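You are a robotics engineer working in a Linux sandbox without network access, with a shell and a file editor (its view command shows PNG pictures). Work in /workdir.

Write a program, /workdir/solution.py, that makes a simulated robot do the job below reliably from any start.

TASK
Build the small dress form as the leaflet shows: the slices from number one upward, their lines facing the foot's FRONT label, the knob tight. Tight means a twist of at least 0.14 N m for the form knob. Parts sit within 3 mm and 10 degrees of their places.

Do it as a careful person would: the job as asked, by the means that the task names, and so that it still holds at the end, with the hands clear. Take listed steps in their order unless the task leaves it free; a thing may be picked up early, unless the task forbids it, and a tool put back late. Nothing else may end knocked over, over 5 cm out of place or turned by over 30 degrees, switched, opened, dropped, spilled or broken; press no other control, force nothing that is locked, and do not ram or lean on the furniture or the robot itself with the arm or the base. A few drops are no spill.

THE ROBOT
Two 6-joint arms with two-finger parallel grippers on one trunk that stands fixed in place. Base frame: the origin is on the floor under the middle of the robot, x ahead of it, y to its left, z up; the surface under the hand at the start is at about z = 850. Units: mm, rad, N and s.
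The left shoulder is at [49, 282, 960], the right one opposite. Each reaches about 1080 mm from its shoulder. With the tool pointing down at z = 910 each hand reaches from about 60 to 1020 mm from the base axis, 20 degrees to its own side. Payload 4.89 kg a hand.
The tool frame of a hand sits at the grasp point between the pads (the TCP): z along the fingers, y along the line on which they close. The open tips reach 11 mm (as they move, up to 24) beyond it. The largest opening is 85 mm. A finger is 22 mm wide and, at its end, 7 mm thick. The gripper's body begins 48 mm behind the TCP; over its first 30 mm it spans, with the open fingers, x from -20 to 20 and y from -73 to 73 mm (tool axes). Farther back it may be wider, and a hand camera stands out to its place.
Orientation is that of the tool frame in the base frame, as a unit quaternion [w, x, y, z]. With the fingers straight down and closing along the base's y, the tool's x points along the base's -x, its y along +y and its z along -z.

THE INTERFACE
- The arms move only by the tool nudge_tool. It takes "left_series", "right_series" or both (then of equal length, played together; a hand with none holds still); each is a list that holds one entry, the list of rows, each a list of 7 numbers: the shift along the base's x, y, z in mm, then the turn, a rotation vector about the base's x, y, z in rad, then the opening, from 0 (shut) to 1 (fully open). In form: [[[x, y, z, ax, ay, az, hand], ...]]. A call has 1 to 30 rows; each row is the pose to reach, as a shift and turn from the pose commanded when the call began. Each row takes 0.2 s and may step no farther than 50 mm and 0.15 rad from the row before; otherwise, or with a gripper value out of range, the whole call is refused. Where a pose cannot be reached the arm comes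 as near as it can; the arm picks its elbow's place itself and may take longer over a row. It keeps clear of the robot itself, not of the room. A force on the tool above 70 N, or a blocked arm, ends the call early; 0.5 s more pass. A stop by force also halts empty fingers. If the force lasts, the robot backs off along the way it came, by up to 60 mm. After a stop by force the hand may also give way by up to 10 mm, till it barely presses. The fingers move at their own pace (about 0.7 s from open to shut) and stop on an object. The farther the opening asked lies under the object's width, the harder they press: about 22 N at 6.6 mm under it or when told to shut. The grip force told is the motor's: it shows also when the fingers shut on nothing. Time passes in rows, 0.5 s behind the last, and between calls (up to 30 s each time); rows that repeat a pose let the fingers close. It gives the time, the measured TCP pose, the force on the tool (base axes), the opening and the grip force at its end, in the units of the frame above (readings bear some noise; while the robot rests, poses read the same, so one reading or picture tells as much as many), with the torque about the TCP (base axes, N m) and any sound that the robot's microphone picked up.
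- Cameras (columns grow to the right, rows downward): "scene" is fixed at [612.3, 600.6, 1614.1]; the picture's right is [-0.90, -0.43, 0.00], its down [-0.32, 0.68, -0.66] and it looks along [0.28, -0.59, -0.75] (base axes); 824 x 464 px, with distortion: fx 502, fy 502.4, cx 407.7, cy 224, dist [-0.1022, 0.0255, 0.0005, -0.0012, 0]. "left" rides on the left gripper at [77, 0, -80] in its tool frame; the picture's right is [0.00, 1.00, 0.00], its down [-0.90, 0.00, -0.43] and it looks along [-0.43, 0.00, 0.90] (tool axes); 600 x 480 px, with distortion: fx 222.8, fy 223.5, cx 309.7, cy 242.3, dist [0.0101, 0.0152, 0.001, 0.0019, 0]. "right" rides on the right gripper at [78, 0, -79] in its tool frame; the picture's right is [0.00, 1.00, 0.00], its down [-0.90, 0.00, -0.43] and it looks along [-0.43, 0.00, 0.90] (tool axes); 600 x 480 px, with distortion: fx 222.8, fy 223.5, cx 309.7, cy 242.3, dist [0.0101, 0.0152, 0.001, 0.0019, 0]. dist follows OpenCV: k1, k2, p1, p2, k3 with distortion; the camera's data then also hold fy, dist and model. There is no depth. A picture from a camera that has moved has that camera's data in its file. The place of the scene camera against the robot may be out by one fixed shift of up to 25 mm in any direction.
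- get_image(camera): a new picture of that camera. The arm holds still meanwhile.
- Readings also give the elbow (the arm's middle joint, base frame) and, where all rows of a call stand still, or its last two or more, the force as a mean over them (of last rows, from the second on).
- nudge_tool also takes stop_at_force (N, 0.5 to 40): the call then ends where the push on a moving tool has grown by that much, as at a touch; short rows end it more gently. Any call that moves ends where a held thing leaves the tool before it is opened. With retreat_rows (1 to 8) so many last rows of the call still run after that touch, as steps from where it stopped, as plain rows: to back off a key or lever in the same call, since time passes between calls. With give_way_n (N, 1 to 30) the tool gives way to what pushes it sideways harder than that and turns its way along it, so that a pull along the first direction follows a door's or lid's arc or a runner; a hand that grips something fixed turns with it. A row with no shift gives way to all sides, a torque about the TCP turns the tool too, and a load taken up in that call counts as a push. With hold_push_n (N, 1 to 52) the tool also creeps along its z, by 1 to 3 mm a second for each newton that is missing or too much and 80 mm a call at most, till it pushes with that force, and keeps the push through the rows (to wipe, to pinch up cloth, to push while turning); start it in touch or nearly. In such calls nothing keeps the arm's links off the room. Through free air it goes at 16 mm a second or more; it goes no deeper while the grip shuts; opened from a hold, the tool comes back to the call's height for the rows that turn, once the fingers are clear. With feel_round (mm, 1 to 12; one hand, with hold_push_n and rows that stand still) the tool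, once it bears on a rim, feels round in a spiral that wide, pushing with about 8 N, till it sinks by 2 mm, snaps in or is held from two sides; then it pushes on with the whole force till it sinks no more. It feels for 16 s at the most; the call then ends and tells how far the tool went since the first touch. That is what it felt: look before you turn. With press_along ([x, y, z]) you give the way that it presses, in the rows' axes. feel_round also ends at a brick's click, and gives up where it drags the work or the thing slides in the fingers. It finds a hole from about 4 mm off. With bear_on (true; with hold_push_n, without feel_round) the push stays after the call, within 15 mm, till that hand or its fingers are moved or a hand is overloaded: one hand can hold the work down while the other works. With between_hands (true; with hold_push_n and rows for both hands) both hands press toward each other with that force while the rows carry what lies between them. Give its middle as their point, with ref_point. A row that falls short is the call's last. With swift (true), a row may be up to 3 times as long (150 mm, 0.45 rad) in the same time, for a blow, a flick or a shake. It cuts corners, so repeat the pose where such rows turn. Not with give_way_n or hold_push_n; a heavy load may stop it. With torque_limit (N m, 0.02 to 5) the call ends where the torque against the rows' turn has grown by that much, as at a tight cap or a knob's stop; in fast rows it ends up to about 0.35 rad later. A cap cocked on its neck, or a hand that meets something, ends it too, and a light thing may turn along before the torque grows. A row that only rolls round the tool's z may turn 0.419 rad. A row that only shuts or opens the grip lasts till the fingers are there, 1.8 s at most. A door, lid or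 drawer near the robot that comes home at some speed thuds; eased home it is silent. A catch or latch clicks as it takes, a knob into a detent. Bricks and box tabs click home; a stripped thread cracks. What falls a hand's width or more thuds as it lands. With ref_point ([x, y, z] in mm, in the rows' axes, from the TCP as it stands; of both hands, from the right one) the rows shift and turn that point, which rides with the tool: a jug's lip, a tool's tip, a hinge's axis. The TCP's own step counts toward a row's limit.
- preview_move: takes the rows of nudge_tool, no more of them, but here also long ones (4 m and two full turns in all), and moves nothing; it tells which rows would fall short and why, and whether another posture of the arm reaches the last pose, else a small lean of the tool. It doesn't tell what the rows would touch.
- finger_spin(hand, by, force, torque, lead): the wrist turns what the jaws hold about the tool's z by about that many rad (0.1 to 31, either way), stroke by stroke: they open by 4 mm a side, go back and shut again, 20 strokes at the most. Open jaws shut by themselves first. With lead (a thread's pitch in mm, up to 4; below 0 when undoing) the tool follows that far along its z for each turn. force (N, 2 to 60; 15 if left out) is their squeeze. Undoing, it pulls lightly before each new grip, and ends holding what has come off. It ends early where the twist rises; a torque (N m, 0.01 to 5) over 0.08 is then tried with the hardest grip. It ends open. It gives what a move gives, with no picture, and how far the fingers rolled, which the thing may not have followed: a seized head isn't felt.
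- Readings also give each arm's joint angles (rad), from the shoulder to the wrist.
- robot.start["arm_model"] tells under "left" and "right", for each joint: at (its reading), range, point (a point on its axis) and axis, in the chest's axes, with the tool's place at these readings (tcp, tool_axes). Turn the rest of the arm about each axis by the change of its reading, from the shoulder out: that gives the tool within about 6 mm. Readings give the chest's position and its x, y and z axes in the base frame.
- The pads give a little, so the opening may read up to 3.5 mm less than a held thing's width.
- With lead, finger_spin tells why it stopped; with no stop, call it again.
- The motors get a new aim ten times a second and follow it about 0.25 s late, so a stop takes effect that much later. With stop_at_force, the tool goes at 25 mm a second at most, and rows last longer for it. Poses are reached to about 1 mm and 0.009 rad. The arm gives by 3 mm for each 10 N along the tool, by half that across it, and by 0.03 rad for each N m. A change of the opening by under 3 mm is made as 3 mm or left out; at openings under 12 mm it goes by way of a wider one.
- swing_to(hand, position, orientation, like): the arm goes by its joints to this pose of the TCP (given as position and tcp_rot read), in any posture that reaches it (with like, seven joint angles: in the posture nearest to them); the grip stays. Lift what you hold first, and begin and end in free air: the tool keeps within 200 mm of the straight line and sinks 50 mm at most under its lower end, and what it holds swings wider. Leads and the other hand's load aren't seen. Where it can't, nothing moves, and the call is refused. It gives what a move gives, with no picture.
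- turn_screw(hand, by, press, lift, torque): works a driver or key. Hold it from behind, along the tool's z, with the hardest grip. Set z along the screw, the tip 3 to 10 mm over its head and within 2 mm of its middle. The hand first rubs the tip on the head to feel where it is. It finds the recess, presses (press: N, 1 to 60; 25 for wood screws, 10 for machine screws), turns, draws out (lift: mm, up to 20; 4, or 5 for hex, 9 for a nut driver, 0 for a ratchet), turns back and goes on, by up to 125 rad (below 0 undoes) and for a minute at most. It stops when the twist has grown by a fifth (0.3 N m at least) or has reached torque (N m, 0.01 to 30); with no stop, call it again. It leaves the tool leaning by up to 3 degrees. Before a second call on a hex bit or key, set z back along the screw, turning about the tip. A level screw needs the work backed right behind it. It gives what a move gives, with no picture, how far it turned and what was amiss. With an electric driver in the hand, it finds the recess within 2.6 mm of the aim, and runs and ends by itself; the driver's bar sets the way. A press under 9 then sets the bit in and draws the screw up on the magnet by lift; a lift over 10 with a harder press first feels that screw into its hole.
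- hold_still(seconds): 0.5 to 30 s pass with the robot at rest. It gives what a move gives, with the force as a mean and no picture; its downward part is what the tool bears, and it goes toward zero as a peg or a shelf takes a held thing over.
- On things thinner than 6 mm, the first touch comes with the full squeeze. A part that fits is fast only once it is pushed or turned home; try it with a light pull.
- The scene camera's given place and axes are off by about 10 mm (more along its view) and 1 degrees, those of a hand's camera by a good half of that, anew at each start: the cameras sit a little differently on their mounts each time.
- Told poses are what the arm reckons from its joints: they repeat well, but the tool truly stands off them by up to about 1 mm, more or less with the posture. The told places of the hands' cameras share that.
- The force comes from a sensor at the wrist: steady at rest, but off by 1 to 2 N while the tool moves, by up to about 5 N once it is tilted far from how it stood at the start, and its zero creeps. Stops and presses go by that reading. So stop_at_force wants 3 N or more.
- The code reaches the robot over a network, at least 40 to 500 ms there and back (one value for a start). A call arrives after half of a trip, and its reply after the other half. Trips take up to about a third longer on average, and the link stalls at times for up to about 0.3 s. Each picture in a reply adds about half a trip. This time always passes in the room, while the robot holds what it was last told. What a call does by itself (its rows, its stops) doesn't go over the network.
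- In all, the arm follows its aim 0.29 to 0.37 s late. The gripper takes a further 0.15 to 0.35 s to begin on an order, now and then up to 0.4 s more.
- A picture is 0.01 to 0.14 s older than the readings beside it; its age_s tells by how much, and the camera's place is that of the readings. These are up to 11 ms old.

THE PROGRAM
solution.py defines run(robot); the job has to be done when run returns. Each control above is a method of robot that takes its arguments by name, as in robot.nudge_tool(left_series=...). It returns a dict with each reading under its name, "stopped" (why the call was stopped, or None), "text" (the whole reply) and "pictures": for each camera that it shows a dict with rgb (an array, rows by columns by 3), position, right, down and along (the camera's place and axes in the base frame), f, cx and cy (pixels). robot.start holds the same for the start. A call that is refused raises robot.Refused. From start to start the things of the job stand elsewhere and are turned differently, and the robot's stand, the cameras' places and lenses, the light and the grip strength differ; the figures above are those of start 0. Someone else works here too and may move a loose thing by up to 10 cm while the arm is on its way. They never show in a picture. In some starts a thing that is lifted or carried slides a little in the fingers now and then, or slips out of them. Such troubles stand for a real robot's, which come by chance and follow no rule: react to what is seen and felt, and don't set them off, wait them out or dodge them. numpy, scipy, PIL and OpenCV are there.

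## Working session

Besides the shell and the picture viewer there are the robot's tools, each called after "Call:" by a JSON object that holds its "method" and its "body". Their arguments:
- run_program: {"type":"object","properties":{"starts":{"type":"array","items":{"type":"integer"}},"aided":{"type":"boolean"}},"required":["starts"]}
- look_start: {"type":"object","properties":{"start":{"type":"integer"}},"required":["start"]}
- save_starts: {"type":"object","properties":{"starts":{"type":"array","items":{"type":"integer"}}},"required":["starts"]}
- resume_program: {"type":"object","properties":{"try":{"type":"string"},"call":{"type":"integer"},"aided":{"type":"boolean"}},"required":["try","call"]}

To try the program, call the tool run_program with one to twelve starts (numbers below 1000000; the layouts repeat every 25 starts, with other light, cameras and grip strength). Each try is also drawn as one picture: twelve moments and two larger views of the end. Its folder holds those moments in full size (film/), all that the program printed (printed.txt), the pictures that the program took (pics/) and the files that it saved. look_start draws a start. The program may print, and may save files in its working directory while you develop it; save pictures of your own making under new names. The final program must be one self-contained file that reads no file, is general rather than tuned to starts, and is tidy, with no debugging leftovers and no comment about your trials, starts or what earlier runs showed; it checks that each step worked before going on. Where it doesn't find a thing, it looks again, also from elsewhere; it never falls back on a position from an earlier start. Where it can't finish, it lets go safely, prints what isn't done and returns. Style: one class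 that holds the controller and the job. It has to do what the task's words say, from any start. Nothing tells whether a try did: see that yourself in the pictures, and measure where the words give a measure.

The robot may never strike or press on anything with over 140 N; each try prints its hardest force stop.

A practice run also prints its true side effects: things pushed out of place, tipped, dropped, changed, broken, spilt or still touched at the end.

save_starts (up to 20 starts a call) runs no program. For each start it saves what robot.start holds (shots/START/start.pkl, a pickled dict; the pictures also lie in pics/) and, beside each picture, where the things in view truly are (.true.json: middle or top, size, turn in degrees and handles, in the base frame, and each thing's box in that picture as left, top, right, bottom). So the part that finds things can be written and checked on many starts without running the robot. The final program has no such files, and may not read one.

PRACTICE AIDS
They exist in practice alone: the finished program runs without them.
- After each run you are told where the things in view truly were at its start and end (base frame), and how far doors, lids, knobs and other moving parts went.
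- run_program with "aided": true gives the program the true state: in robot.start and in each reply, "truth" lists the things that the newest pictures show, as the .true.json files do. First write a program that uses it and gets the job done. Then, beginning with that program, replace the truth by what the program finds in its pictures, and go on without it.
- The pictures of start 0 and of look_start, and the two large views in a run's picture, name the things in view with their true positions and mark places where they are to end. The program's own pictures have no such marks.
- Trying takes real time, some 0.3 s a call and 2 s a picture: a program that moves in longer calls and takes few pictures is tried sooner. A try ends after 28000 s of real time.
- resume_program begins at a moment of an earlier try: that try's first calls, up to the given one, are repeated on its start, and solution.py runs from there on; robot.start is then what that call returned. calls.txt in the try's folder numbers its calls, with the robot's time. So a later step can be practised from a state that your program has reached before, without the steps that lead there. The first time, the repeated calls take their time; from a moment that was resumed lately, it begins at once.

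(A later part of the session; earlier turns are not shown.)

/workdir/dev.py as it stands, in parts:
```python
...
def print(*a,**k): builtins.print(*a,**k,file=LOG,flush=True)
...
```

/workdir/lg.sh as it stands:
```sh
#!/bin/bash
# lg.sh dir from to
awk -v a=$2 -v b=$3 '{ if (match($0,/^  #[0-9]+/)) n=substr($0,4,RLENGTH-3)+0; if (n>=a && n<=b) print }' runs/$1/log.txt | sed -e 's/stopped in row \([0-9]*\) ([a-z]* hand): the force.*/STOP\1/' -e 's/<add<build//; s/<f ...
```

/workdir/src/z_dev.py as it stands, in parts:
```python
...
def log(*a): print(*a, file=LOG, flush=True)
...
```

```bash
cd /workdir && ./lg.sh 026_start114 670 690 T | cut -c1-190; ./lg.sh 026_start121 560 592 T | cut -c1-170;  ./lg.sh 026_start102 586 606 T | cut -c1-170; cat > lastfits.py <<'E'
import sys,cv2,numpy as np
# lastfits.py label dirs... : crops whose index is near the end
rows=[]
for d in sys.argv[1:]:
    d,_,r=d.partition(':'); im=cv2.imread(f'runs/{d}/fits.png'); T=[im[y:y+200,x:x+200] for y in range(0,im.shape[0],200) for x in range(0,2000,200)]; T=[t for t in T if t.any()]
    a,b=[int(x) if x else None for x in r.split(':')] if r else (-8,None); T=T[a:b]; print(d,len(T)); T+=[0*T[0]]*(-len(T)%8)
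    rows+=[np.hstack(T[i:i+8]) for i in range(0,len(T),8)]
cv2.imwrite('pics/a.png',np.vstack(rows))
E
python3 lastfits.py 026_start{114,121,102,106}
```

```text
 #670 1615s screw_down<screw_down<tighten r [ 847.5 -28.1 1152.1] F [1.1 1.1 0.5] T [-0.13, 0.12, -0.05] w 26.7 
 #671 1617s open_to<screw_down<screw_down r [ 847.3 -28.1 1152.2] F [ 0.2 1.4 -0.5] T [-0.17, -0.05, -0.11] w 41.6 
 #672 1621s screw_down<screw_down<tighten r [ 853.5 -36.8 1151.8] F [-0.2 -1.3 0.3] T [0.1, -0.05, 0.0] w 41.6 
 #673 1632s screw_down<screw_down<tighten r [ 848.5 -28.1 1151.9] F [1.7 1.1 0. ] T [-0.11, -0.06, 0.16] w 26.5 
 #674 1633s open_to<screw_down<screw_down r [ 847.8 -28.2 1151.6] F [0.4 1.8 0.5] T [-0.21, 0.02, -0.16] w 42.4 
 #675 1637s screw_down<screw_down<tighten r [ 853.5 -36.4 1151.9] F [ 0.4 -0.9 1.1] T [-0.01, 0.03, 0.03] w 42.4 
 #676 1642s screw_down<screw_down<tighten r [ 850.8 -35.1 1152.1] F [ 0.2 -0.2 0.8] T [0.01, -0.01, 0.05] w 26.7 stopped in row 10 (right hand): the torque grew by the amount asked; the comm
 #677 1643s open_to<screw_down<screw_down r [ 850.8 -35.1 1152.2] F [ 0.1 -0.1 0.7] T [0.01, -0.01, 0.02] w 42.4 
 #678 1647s screw_down<screw_down<tighten r [ 853.7 -35.4 1148.6] F [ 0. -1.4 1.1] T [0.04, -0.01, 0.03] w 42.4 
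 #679 1658s screw_down<screw_down<tighten r [ 848.8 -27.9 1149.6] F [1.2 0.8 2.5] T [-0.38, -0.05, 0.0] w 23.9 
 #680 1659s open_to<screw_down<screw_down r [ 847.7 -27.4 1148.5] F [0.1 1.8 0.7] T [-0.27, -0.03, -0.2] w 41.6 
 #681 1663s screw_down<screw_down<tighten r [ 853.7 -35.5 1148.4] F [ 0.6 -1.5 1.3] T [0.02, 0.06, 0.08] w 41.6 
 #682 1670s screw_down<screw_down<tighten r [ 849.7 -31.7 1150.8] F [1.7 0.7 2.2] T [-0.12, -0.03, -0.07] w 0.0 stopped in row 22 (right hand): the held thing left the tool; the commanded po
 #683 1672s open_to<screw_down<screw_down r [ 849.2 -31. 1150.6] F [1.1 1.2 1.4] T [-0.11, -0.06, -0.08] w 41.6 
 fit tighten 0.21 at [ 855.4 -29.1 1145.4] moved [-0. 0.2 -2.1]
 #685 1674s tighten<add<attempt r [ 809.7 -37.7 1195.3] F [-0.5 1.1 0.7] T [-0.12, 0.04, -0.1] w 41.6 
 #686 1676s rise<tighten<add l [855.8 28.4 901.7] F [ 0.8 -1.1 -1.2] T [-0.15, 0.02, -0.16] w 0.0 
 #687 1677s tighten<add<attempt l [855.9 79.2 919.4] F [ 0.7 -0.8 -0.5] T [-0.05, 0.03, -0.16] w 0.0 
!! TROUBLE the knob is not tight on its seat #687
== recover knob #687 real 4389s
 #688 1680s open_to<look_from<sweep l [855.9 79.2 919.6] F [ 1. -1.1 -0.3] T [-0.06, 0.03, -0.17] w 85.3 
 #689 1683s go<look_from r [ 449.4 -398.7 1149.9] F [-0.3 -0.7 0.4] T [0.01, 0.02, -0.02] w 41.6 
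 #690 1688s go<look_from l [ 860.3 169.9 1055.5] F [-0.2 -0.4 -0.5] T [0.1, -0.05, 0.03] w 85.3 
 #560 1345s screw_down<screw_down<tighten r [ 801.7 12.2 1151.9] F [-1.5 3.1 -1.5] T [-0.21, -0.1, -0.28] w 41.6 
 #561 1356s screw_down<screw_down<tighten r [ 795.5 22.9 1151.9] F [-1. 2.6 1.1] T [-0.36, -0.18, -0.06] w 26.5 
 #562 1357s open_to<screw_down<screw_down r [ 794.8 23.1 1152.1] F [-2. 2.7 1. ] T [-0.34, -0.18, -0.23] w 41.6 
 #563 1361s screw_down<screw_down<tighten r [ 801.6 12.4 1151.5] F [-2.2 3. -1.5] T [-0.2, -0.18, -0.32] w 41.6 
 #564 1372s screw_down<screw_down<tighten r [ 796. 23. 1152.2] F [-1.3 2.8 1.3] T [-0.4, -0.21, -0.07] w 26.5 
 #565 1373s open_to<screw_down<screw_down r [ 795.3 23.3 1151.8] F [-1.9 2.7 1. ] T [-0.34, -0.13, -0.23] w 41.6 
 #566 1377s screw_down<screw_down<tighten r [ 801.4 11.9 1152. ] F [-1.6 3.2 -1.5] T [-0.2, -0.12, -0.26] w 41.6 
 #567 1387s screw_down<screw_down<tighten r [ 795.3 23.3 1152.1] F [-1.2 2.5 1.4] T [-0.34, -0.17, -0.04] w 26.5 
 #568 1389s open_to<screw_down<screw_down r [ 795.1 23.3 1152.2] F [-2. 2.5 1.2] T [-0.29, -0.17, -0.19] w 41.6 
 #569 1392s screw_down<screw_down<tighten r [ 801.4 12.3 1152.3] F [-1.7 3.2 -1.3] T [-0.24, -0.13, -0.29] w 41.6 
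 #570 1403s screw_down<screw_down<tighten r [ 795.5 21.9 1151.9] F [-1.8 2.7 1.5] T [-0.34, -0.15, -0.2] w 26.5 stopped in row 30 (right hand): the torque grew by the amo
 #571 1405s open_to<screw_down<screw_down r [ 795.5 22. 1151.9] F [-2.1 2.8 1.3] T [-0.32, -0.15, -0.27] w 42.5 
 #572 1409s screw_down<screw_down<tighten r [ 802.1 12.5 1149.7] F [-1.4 3. -1.2] T [-0.22, -0.1, -0.23] w 42.5 
 #573 1419s screw_down<screw_down<tighten r [ 795.5 23.3 1149.6] F [-0.2 2.6 1.4] T [-0.36, -0.18, -0.04] w 26.5 
 #574 1421s open_to<screw_down<screw_down r [ 794.9 24. 1149.6] F [-1.5 2.7 1.2] T [-0.34, -0.16, -0.24] w 41.6 
 #575 1424s screw_down<screw_down<tighten r [ 802.2 12.6 1150.1] F [-1.8 3.1 -1.4] T [-0.2, -0.16, -0.27] w 41.6 
 #576 1434s screw_down<screw_down<tighten r [ 795.2 23.3 1149.8] F [-0.5 2.3 1.7] T [-0.32, -0.2, -0.04] w 26.5 
 #577 1436s open_to<screw_down<screw_down r [ 795.2 23.4 1149.7] F [-1.8 2.6 1.2] T [-0.33, -0.13, -0.24] w 41.6 
 #578 1440s screw_down<screw_down<tighten r [ 802. 12.8 1149.8] F [-1.8 3.4 -1.7] T [-0.22, -0.16, -0.31] w 41.6 
 #579 1442s screw_down<screw_down<tighten r [ 801.5 12.7 1150.1] F [-1.8 3.3 -1.5] T [-0.21, -0.19, -0.33] w 26.8 stopped in row 5 (right hand): the torque grew by the am
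 #580 1444s open_to<screw_down<screw_down r [ 801.3 13.3 1150. ] F [-1.7 3.1 -1.2] T [-0.27, -0.15, -0.33] w 41.9 
 #581 1447s screw_down<screw_down<tighten r [ 801.7 13. 1149.3] F [-1.4 3.1 -1.7] T [-0.17, -0.13, -0.26] w 41.9 
 #582 1459s screw_down<screw_down<tighten r [ 794.9 23.2 1151.5] F [0.6 1.8 5.8] T [-0.28, -0.11, -0.21] w 22.9 
 #583 1462s open_to<screw_down<screw_down r [ 795.4 22.9 1151.6] F [-1.4 2.3 1.6] T [-0.3, -0.12, -0.19] w 41.6 
 #584 1465s screw_down<screw_down<tighten r [ 801.7 12.8 1149.5] F [-1.4 3.1 -1. ] T [-0.24, -0.08, -0.26] w 41.6 
 #585 1472s screw_down<screw_down<tighten r [ 796.8 18.4 1152.1] F [-0.5 2.9 1.6] T [-0.45, -0.22, -0.38] w 0.0 stopped in row 21 (right hand): the held thing left the to
 #586 1474s open_to<screw_down<screw_down r [ 796.1 19.4 1152.4] F [-1.3 3.6 1.2] T [-0.38, -0.24, -0.41] w 42.5 
 fit tighten 0.21 at [ 803.8 21.2 1145.2] moved [-0.1 -0.5 -2.3]
 #588 1475s tighten<add<attempt r [ 756.4 10.9 1197. ] F [-2.7 3.4 0.4] T [-0.44, -0.18, -0.44] w 42.5 
 #589 1476s rise<tighten<add l [804.3 80.5 900.5] F [ 1.4 0.8 -1.1] T [-0.16, 0.04, -0.15] w 0.0 
 #590 1478s tighten<add<attempt l [804.5 130.6 919.7] F [ 1. 0.9 -0.6] T [-0.09, 0.02, -0.14] w 0.0 
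!! TROUBLE the knob is not tight on its seat #590
== recover knob #590 real 4896s
 #591 1480s open_to<look_from<sweep l [804.5 130.7 919.8] F [ 1.3 0.4 -0.7] T [-0.04, 0.04, -0.16] w 84.8 
 #592 1484s go<look_from r [ 449.4 -400. 1150.1] F [-0.8 0.7 -0.6] T [-0.22, 0.03, 0.0] w 42.5 
 #586 1663s screw_down<screw_down<tighten r [ 802.2 -135.8 1150.5] F [-0.5 -3. 2.1] T [0.09, 0.05, 0.11] w 42.5 
 #587 1671s screw_down<screw_down<tighten r [ 796.7 -126.9 1151.1] F [-1.7 -1.2 5.8] T [0.26, 0.05, 0.35] w 26.9 
 #588 1673s open_to<screw_down<screw_down r [ 797.2 -127. 1150.8] F [-2.5 -0.8 3.5] T [0.23, 0.0, 0.19] w 42.5 
 #589 1678s screw_down<screw_down<tighten r [ 802.1 -135.4 1150.3] F [-0.3 -2.9 2.2] T [0.07, 0.07, 0.11] w 42.5 
 #590 1681s screw_down<screw_down<tighten r [ 800.7 -135.5 1150.7] F [-0.6 -2.8 2.6] T [0.07, 0.11, 0.19] w 26.9 stopped in row 8 (right hand): the torque grew by the amo
 #591 1684s open_to<screw_down<screw_down r [ 800.7 -135.5 1150.7] F [-0.8 -2.7 2.8] T [0.04, 0.1, 0.15] w 42.5 
 #592 1688s screw_down<screw_down<tighten r [ 802.5 -135.9 1149.2] F [ 0.1 -2.8 2.2] T [0.07, 0.1, 0.14] w 42.5 
 #593 1691s screw_down<screw_down<tighten r [ 801.2 -135.1 1149.2] F [ 0.3 -3.2 2.9] T [0.01, 0.14, 0.37] w 26.9 stopped in row 5 (right hand): the torque grew by the amo
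 #594 1693s open_to<screw_down<screw_down r [ 801.2 -135.1 1149.2] F [-0.2 -2.8 2.5] T [0.06, 0.11, 0.16] w 42.5 
 #595 1695s open_to<screw_down<tighten r [ 801.2 -135.1 1149.2] F [-0.3 -2.8 2.6] T [0.11, 0.11, 0.17] w 26.9 
 #596 1698s screw_down<tighten<add r [ 800.8 -135. 1149.2] F [ 0.7 -2.9 3.2] T [0.09, 0.11, 0.44] w 26.9 
 #597 1700s screw_down<tighten<add r [ 800.1 -134.5 1149.2] F [ 0.7 -2.2 3.2] T [0.1, 0.04, 0.44] w 26.9 
 #598 1702s screw_down<tighten<add r [ 799.8 -133.5 1149.4] F [ 0.5 -3.1 3.4] T [0.09, 0.13, 0.5] w 26.4 
 #599 1705s screw_down<tighten<add r [ 799. -133.6 1149.5] F [-0.2 -3.6 3.4] T [0.1, 0.15, 0.51] w 26.4 
 #600 1707s screw_down<tighten<add r [ 798. -133. 1149.7] F [-2.3 -2.9 3.4] T [0.16, 0.2, 0.54] w 26.4 
 #601 1709s open_to<screw_down<tighten r [ 797.9 -132.9 1149.7] F [-1.9 -2.4 3.4] T [0.09, 0.18, 0.17] w 42.5 
 fit tighten 0.30 at [ 804.8 -129.4 1146.6] moved [-0.2 -0.6 -0.9]
 #603 1712s tighten<add<attempt r [ 762.7 -151.5 1193.7] F [-2. -2.2 3.1] T [0.1, 0.13, 0.15] w 42.5 
 #604 1714s rise<tighten<add l [806.3 -69.5 901.6] F [ 1.1 -2. -0.3] T [0.1, -0.02, -0.19] w 0.0 
 #605 1716s tighten<add<attempt l [805.7 -19.9 919.7] F [ 1.1 -2. 0.1] T [0.19, -0.01, -0.22] w 0.0 
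!! TROUBLE the knob is not tight on its seat #605
== recover knob #605 real 4663s
 #606 1718s open_to<look_from<sweep l [805.7 -20. 919.7] F [ 1.6 -2.3 0. ] T [0.14, 0.0, -0.23] w 84.7 
026_start114 8
026_start121 8
026_start102 8
026_start106 8
```

View /workdir/pics/a.png

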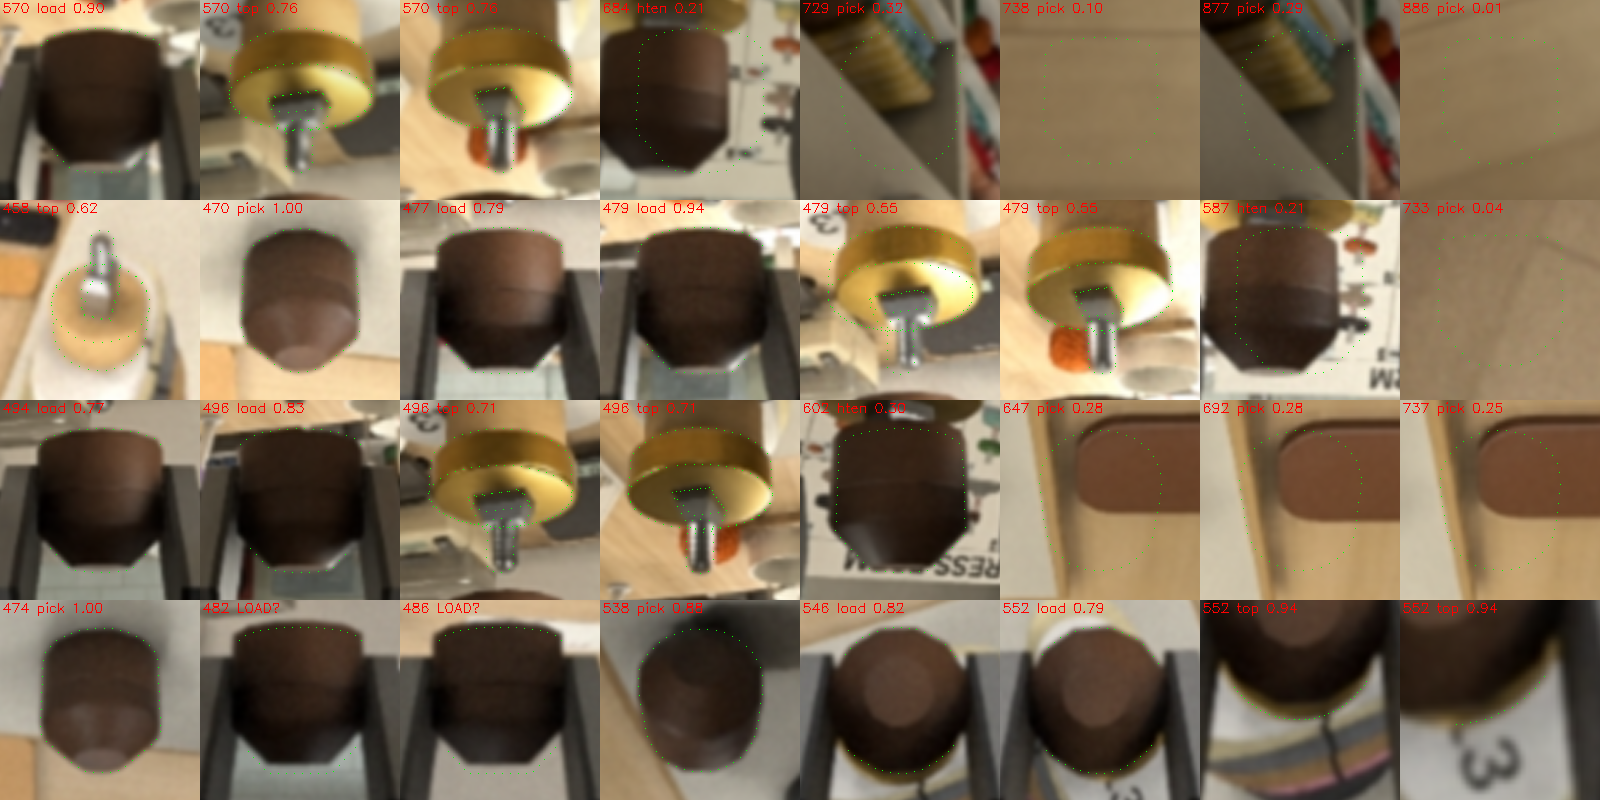

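```bash
cd /workdir && grep -l -i -E "crack" runs/026*/log.txt; grep -h -o -i -E "(sound|heard|thud|click)[^|]{0,60}" runs/026*/log.txt | sort | uniq -c; python3 - <<'E'
import re,glob,numpy as np
for f in sorted(glob.glob('runs/026*/log.txt')):
    o=[];c=None
    for l in open(f):
        m=re.match(r'\s+#(\d+) (\d+)s (\S+) ([lr]) \[(.*?)\] F \[(.*?)\] T \[(.*?)\] w ([\d.]+) ?(.*)',l)
        if not m: continue
        T=float(m[7].split(',')[2])
        if m[3].startswith('screw_down<screw_down') and float(m[8])<35: c=(T,'stopped' in m[9])
        if m[3].startswith('open_to<screw_down<screw') and c: o.append(f'{100*(c[0]-T):.0f}'+'s'*c[1]); c=None
    print(f[9:17],' '.join(o))
E
grep -n -B7 "TROUBLE" runs/026_start104/log.txt | cut -c1-170 | head -40; grep -E "^   (hem|slice 1 |pole|slice 6)" runs/026_start104/log.txt
```

```text
      1 heard: thud
      1 heard: thud 
start101 9 5 4 2 7 7 -3 3 0s 2 1 1 1 0 1 8 4 -5s 1 1 3 0s 0s
start102 1 3 1 3 5 6 2 5 3 3 4 3 2 5 3 5 3 4 4 5 3 1 5 16 4s 21s
start104 
start106 3 8
start108 4 4 3 6 3 8 5 4 -1 5 1 0 -1 5 6 0 1 4 3 -2 7 5 1 4 5s 7s
start111 -2 3 -1 2 9 4 4 -3 4 0 -1 2 6 5 4 2 1 -1 2 3 -4 -1 5 11 11s 6s
start112 1 1 5 4s 1 6 1s 2s
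start114 2 3 4 4 3 7 8 0 5 2 6 4 -2 2 5 -3 4 1 3 4 5 3 6 6 32 3s 20 1s
start119 5 0 3 1 1 2 3 3 0 4 6 -1 1 0 6 2 5 8 -1 4 4 5 3 13 20 2s 1s
start121 0 3 2 2 2 5 5 2 3 4 2 2 3 4 3 2 3 2 2 5 4 3 -1 4 17 17 16 15 7s 20 20 0s -2 3s
start122 5 1 8 3 5 1 9 5 0 0 1 -2 -1 6 -3 -1 2 -3 -1 4 1 1 0 9 9s 6s
start124 1 -1 3 2 -2s 0 1 3 3 0 -3 -1 1 1 -1 2 0 2 1 3 -1 2 3 7 9s -2s
133-  #93 222s go<travel<pick l [ 626.4  297.8 1088.7] F [ 1.4 -0.2 -1.7] T [-0.09, 0.24, -0.21] w 66.5 
134-  #94 227s go<travel<pick l [ 583.   158.1 1095.7] F [0.5 1.1 1.4] T [-0.13, -0.07, 0.07] w 66.5 
135-  #95 232s go<travel<pick l [659.7  91.  937.1] F [-0.8 -1.  -0.8] T [0.08, -0.07, 0.13] w 66.5 
136-  #96 pic left
137-    fit pick 0.98 at [669.2  92.3 869. ] moved [0.2 0.3 0. ]
138-  #97 234s pick<fetch<add l [660.6  91.4 907.6] F [-0.5 -0.7 -0.9] T [0.07, -0.13, 0.14] w 66.5 
139-  #98 235s pick<fetch<add l [660.7  91.5 890.9] F [-0.9 -0.7  0.4] T [0.09, -0.14, 0.24] w 66.5 stopped in row 2 (left hand): the force on the tool changed by as much
140:!! TROUBLE the fingers met something beside the hem plate #98
--
208-  plan hem plate left lean 55 open 66.0 final
209-  #143 353s go<travel<pick r [ 450.1 -399.6 1149.7] F [-0.6 -0.5  0.1] T [-0.03, 0.05, 0.01] w 85.1 
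210-  #144 359s go<travel<pick l [660.4  90.3 937.4] F [-0.6 -0.6 -0.7] T [0.05, -0.1, 0.06] w 66.5 
211-  #145 pic left
212-    fit pick 0.97 at [669.3  92.1 869. ] moved [0.4 0.3 0. ]
213-  #146 361s pick<fetch<add l [660.6  90.7 907. ] F [-0.4 -0.6 -0.7] T [0.07, -0.05, 0.12] w 66.5 
214-  #147 363s pick<fetch<add l [660.5  90.8 891. ] F [-0.2 -0.8  0.9] T [0.08, -0.05, 0.22] w 66.5 stopped in row 2 (left hand): the force on the tool changed by as muc
215:!! TROUBLE the fingers met something beside the hem plate #147
--
282-  plan hem plate left lean 55 open 66.0 final
283-  #191 473s go<travel<pick r [ 450.3 -399.8 1149.4] F [-0.3 -0.7  0.3] T [0.03, 0.08, 0.02] w 85.1 
284-  #192 480s go<travel<pick l [659.8  90.7 937.1] F [-0.7 -1.2 -0.8] T [0.1, -0.1, 0.18] w 66.5 
285-  #193 pic left
286-    fit pick 0.96 at [669.3  92.1 869. ] moved [ 0.4  0.2 -0. ]
287-  #194 482s pick<fetch<add l [660.6  91.  907.3] F [-0.3 -0.9 -0.3] T [0.11, 0.01, 0.18] w 66.5 
288-  #195 484s pick<fetch<add l [660.5  91.5 891.1] F [-0.5  0.   0.1] T [0.08, -0.12, 0.19] w 66.5 stopped in row 2 (left hand): the force on the tool changed by as muc
289:!! TROUBLE the fingers met something beside the hem plate #195
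--
356-  plan hem plate left lean 55 open 66.0 final
357-  #239 595s go<travel<pick r [ 450.4 -398.9 1150. ] F [-0.5 -0.5  0.4] T [-0.01, 0.03, 0.0] w 85.1 
358-  #240 601s go<travel<pick l [659.9  90.8 937.2] F [ 0.  -1.1 -0.8] T [0.08, -0.08, 0.16] w 66.5 
359-  #241 pic left
360-    fit pick 0.98 at [669.4  92.1 869. ] moved [ 0.5  0.2 -0. ]
361-  #242 603s pick<fetch<add l [660.7  90.8 907.4] F [-0.6 -1.2 -0.5] T [0.15, -0.05, 0.25] w 66.5 
362-  #243 605s pick<fetch<add l [660.4  91.2 891.1] F [-0.3 -0.7  1.1] T [0.08, -0.02, 0.21] w 66.5 stopped in row 2 (left hand): the force on the tool changed by as muc
363:!! TROUBLE the fingers met something beside the hem plate #243
   hem plate [669.  92. 864.] yaw 6 tilt 0 
   slice 1 [ 770.  -288.9  865.4] yaw -90 tilt 0 
   slice 6 [682.4 228.2 865.4] yaw -90 tilt 0 
   pole [678.4 -35.8 874. ] yaw -1 tilt 90 
   slice 1 [ 792.2 -268.6  865.4] yaw -91 tilt 0 
   slice 6 [682.2 228.3 865.4] yaw -90 tilt 0 
   hem plate [668.9  91.8 864. ] yaw 6 tilt 0 
   slice 1 [ 792.3 -268.5  865.4] yaw -92 tilt 0 
   slice 6 [682.1 228.3 865.4] yaw -90 tilt 0 
   hem plate [668.9  91.9 864. ] yaw 6 tilt 0 
   slice 1 [ 792.2 -268.6  865.4] yaw -91 tilt 0 
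   slice 6 [682.1 228.2 865.4] yaw -90 tilt 0 
   hem plate [668.9  91.9 864. ] yaw 6 tilt 0 
   slice 1 [ 792.2 -268.6  865.4] yaw -91 tilt 0 
   slice 6 [682.2 228.3 865.4] yaw -90 tilt 0 
   hem plate [669.   91.9 864. ] yaw 6 tilt 0 
```

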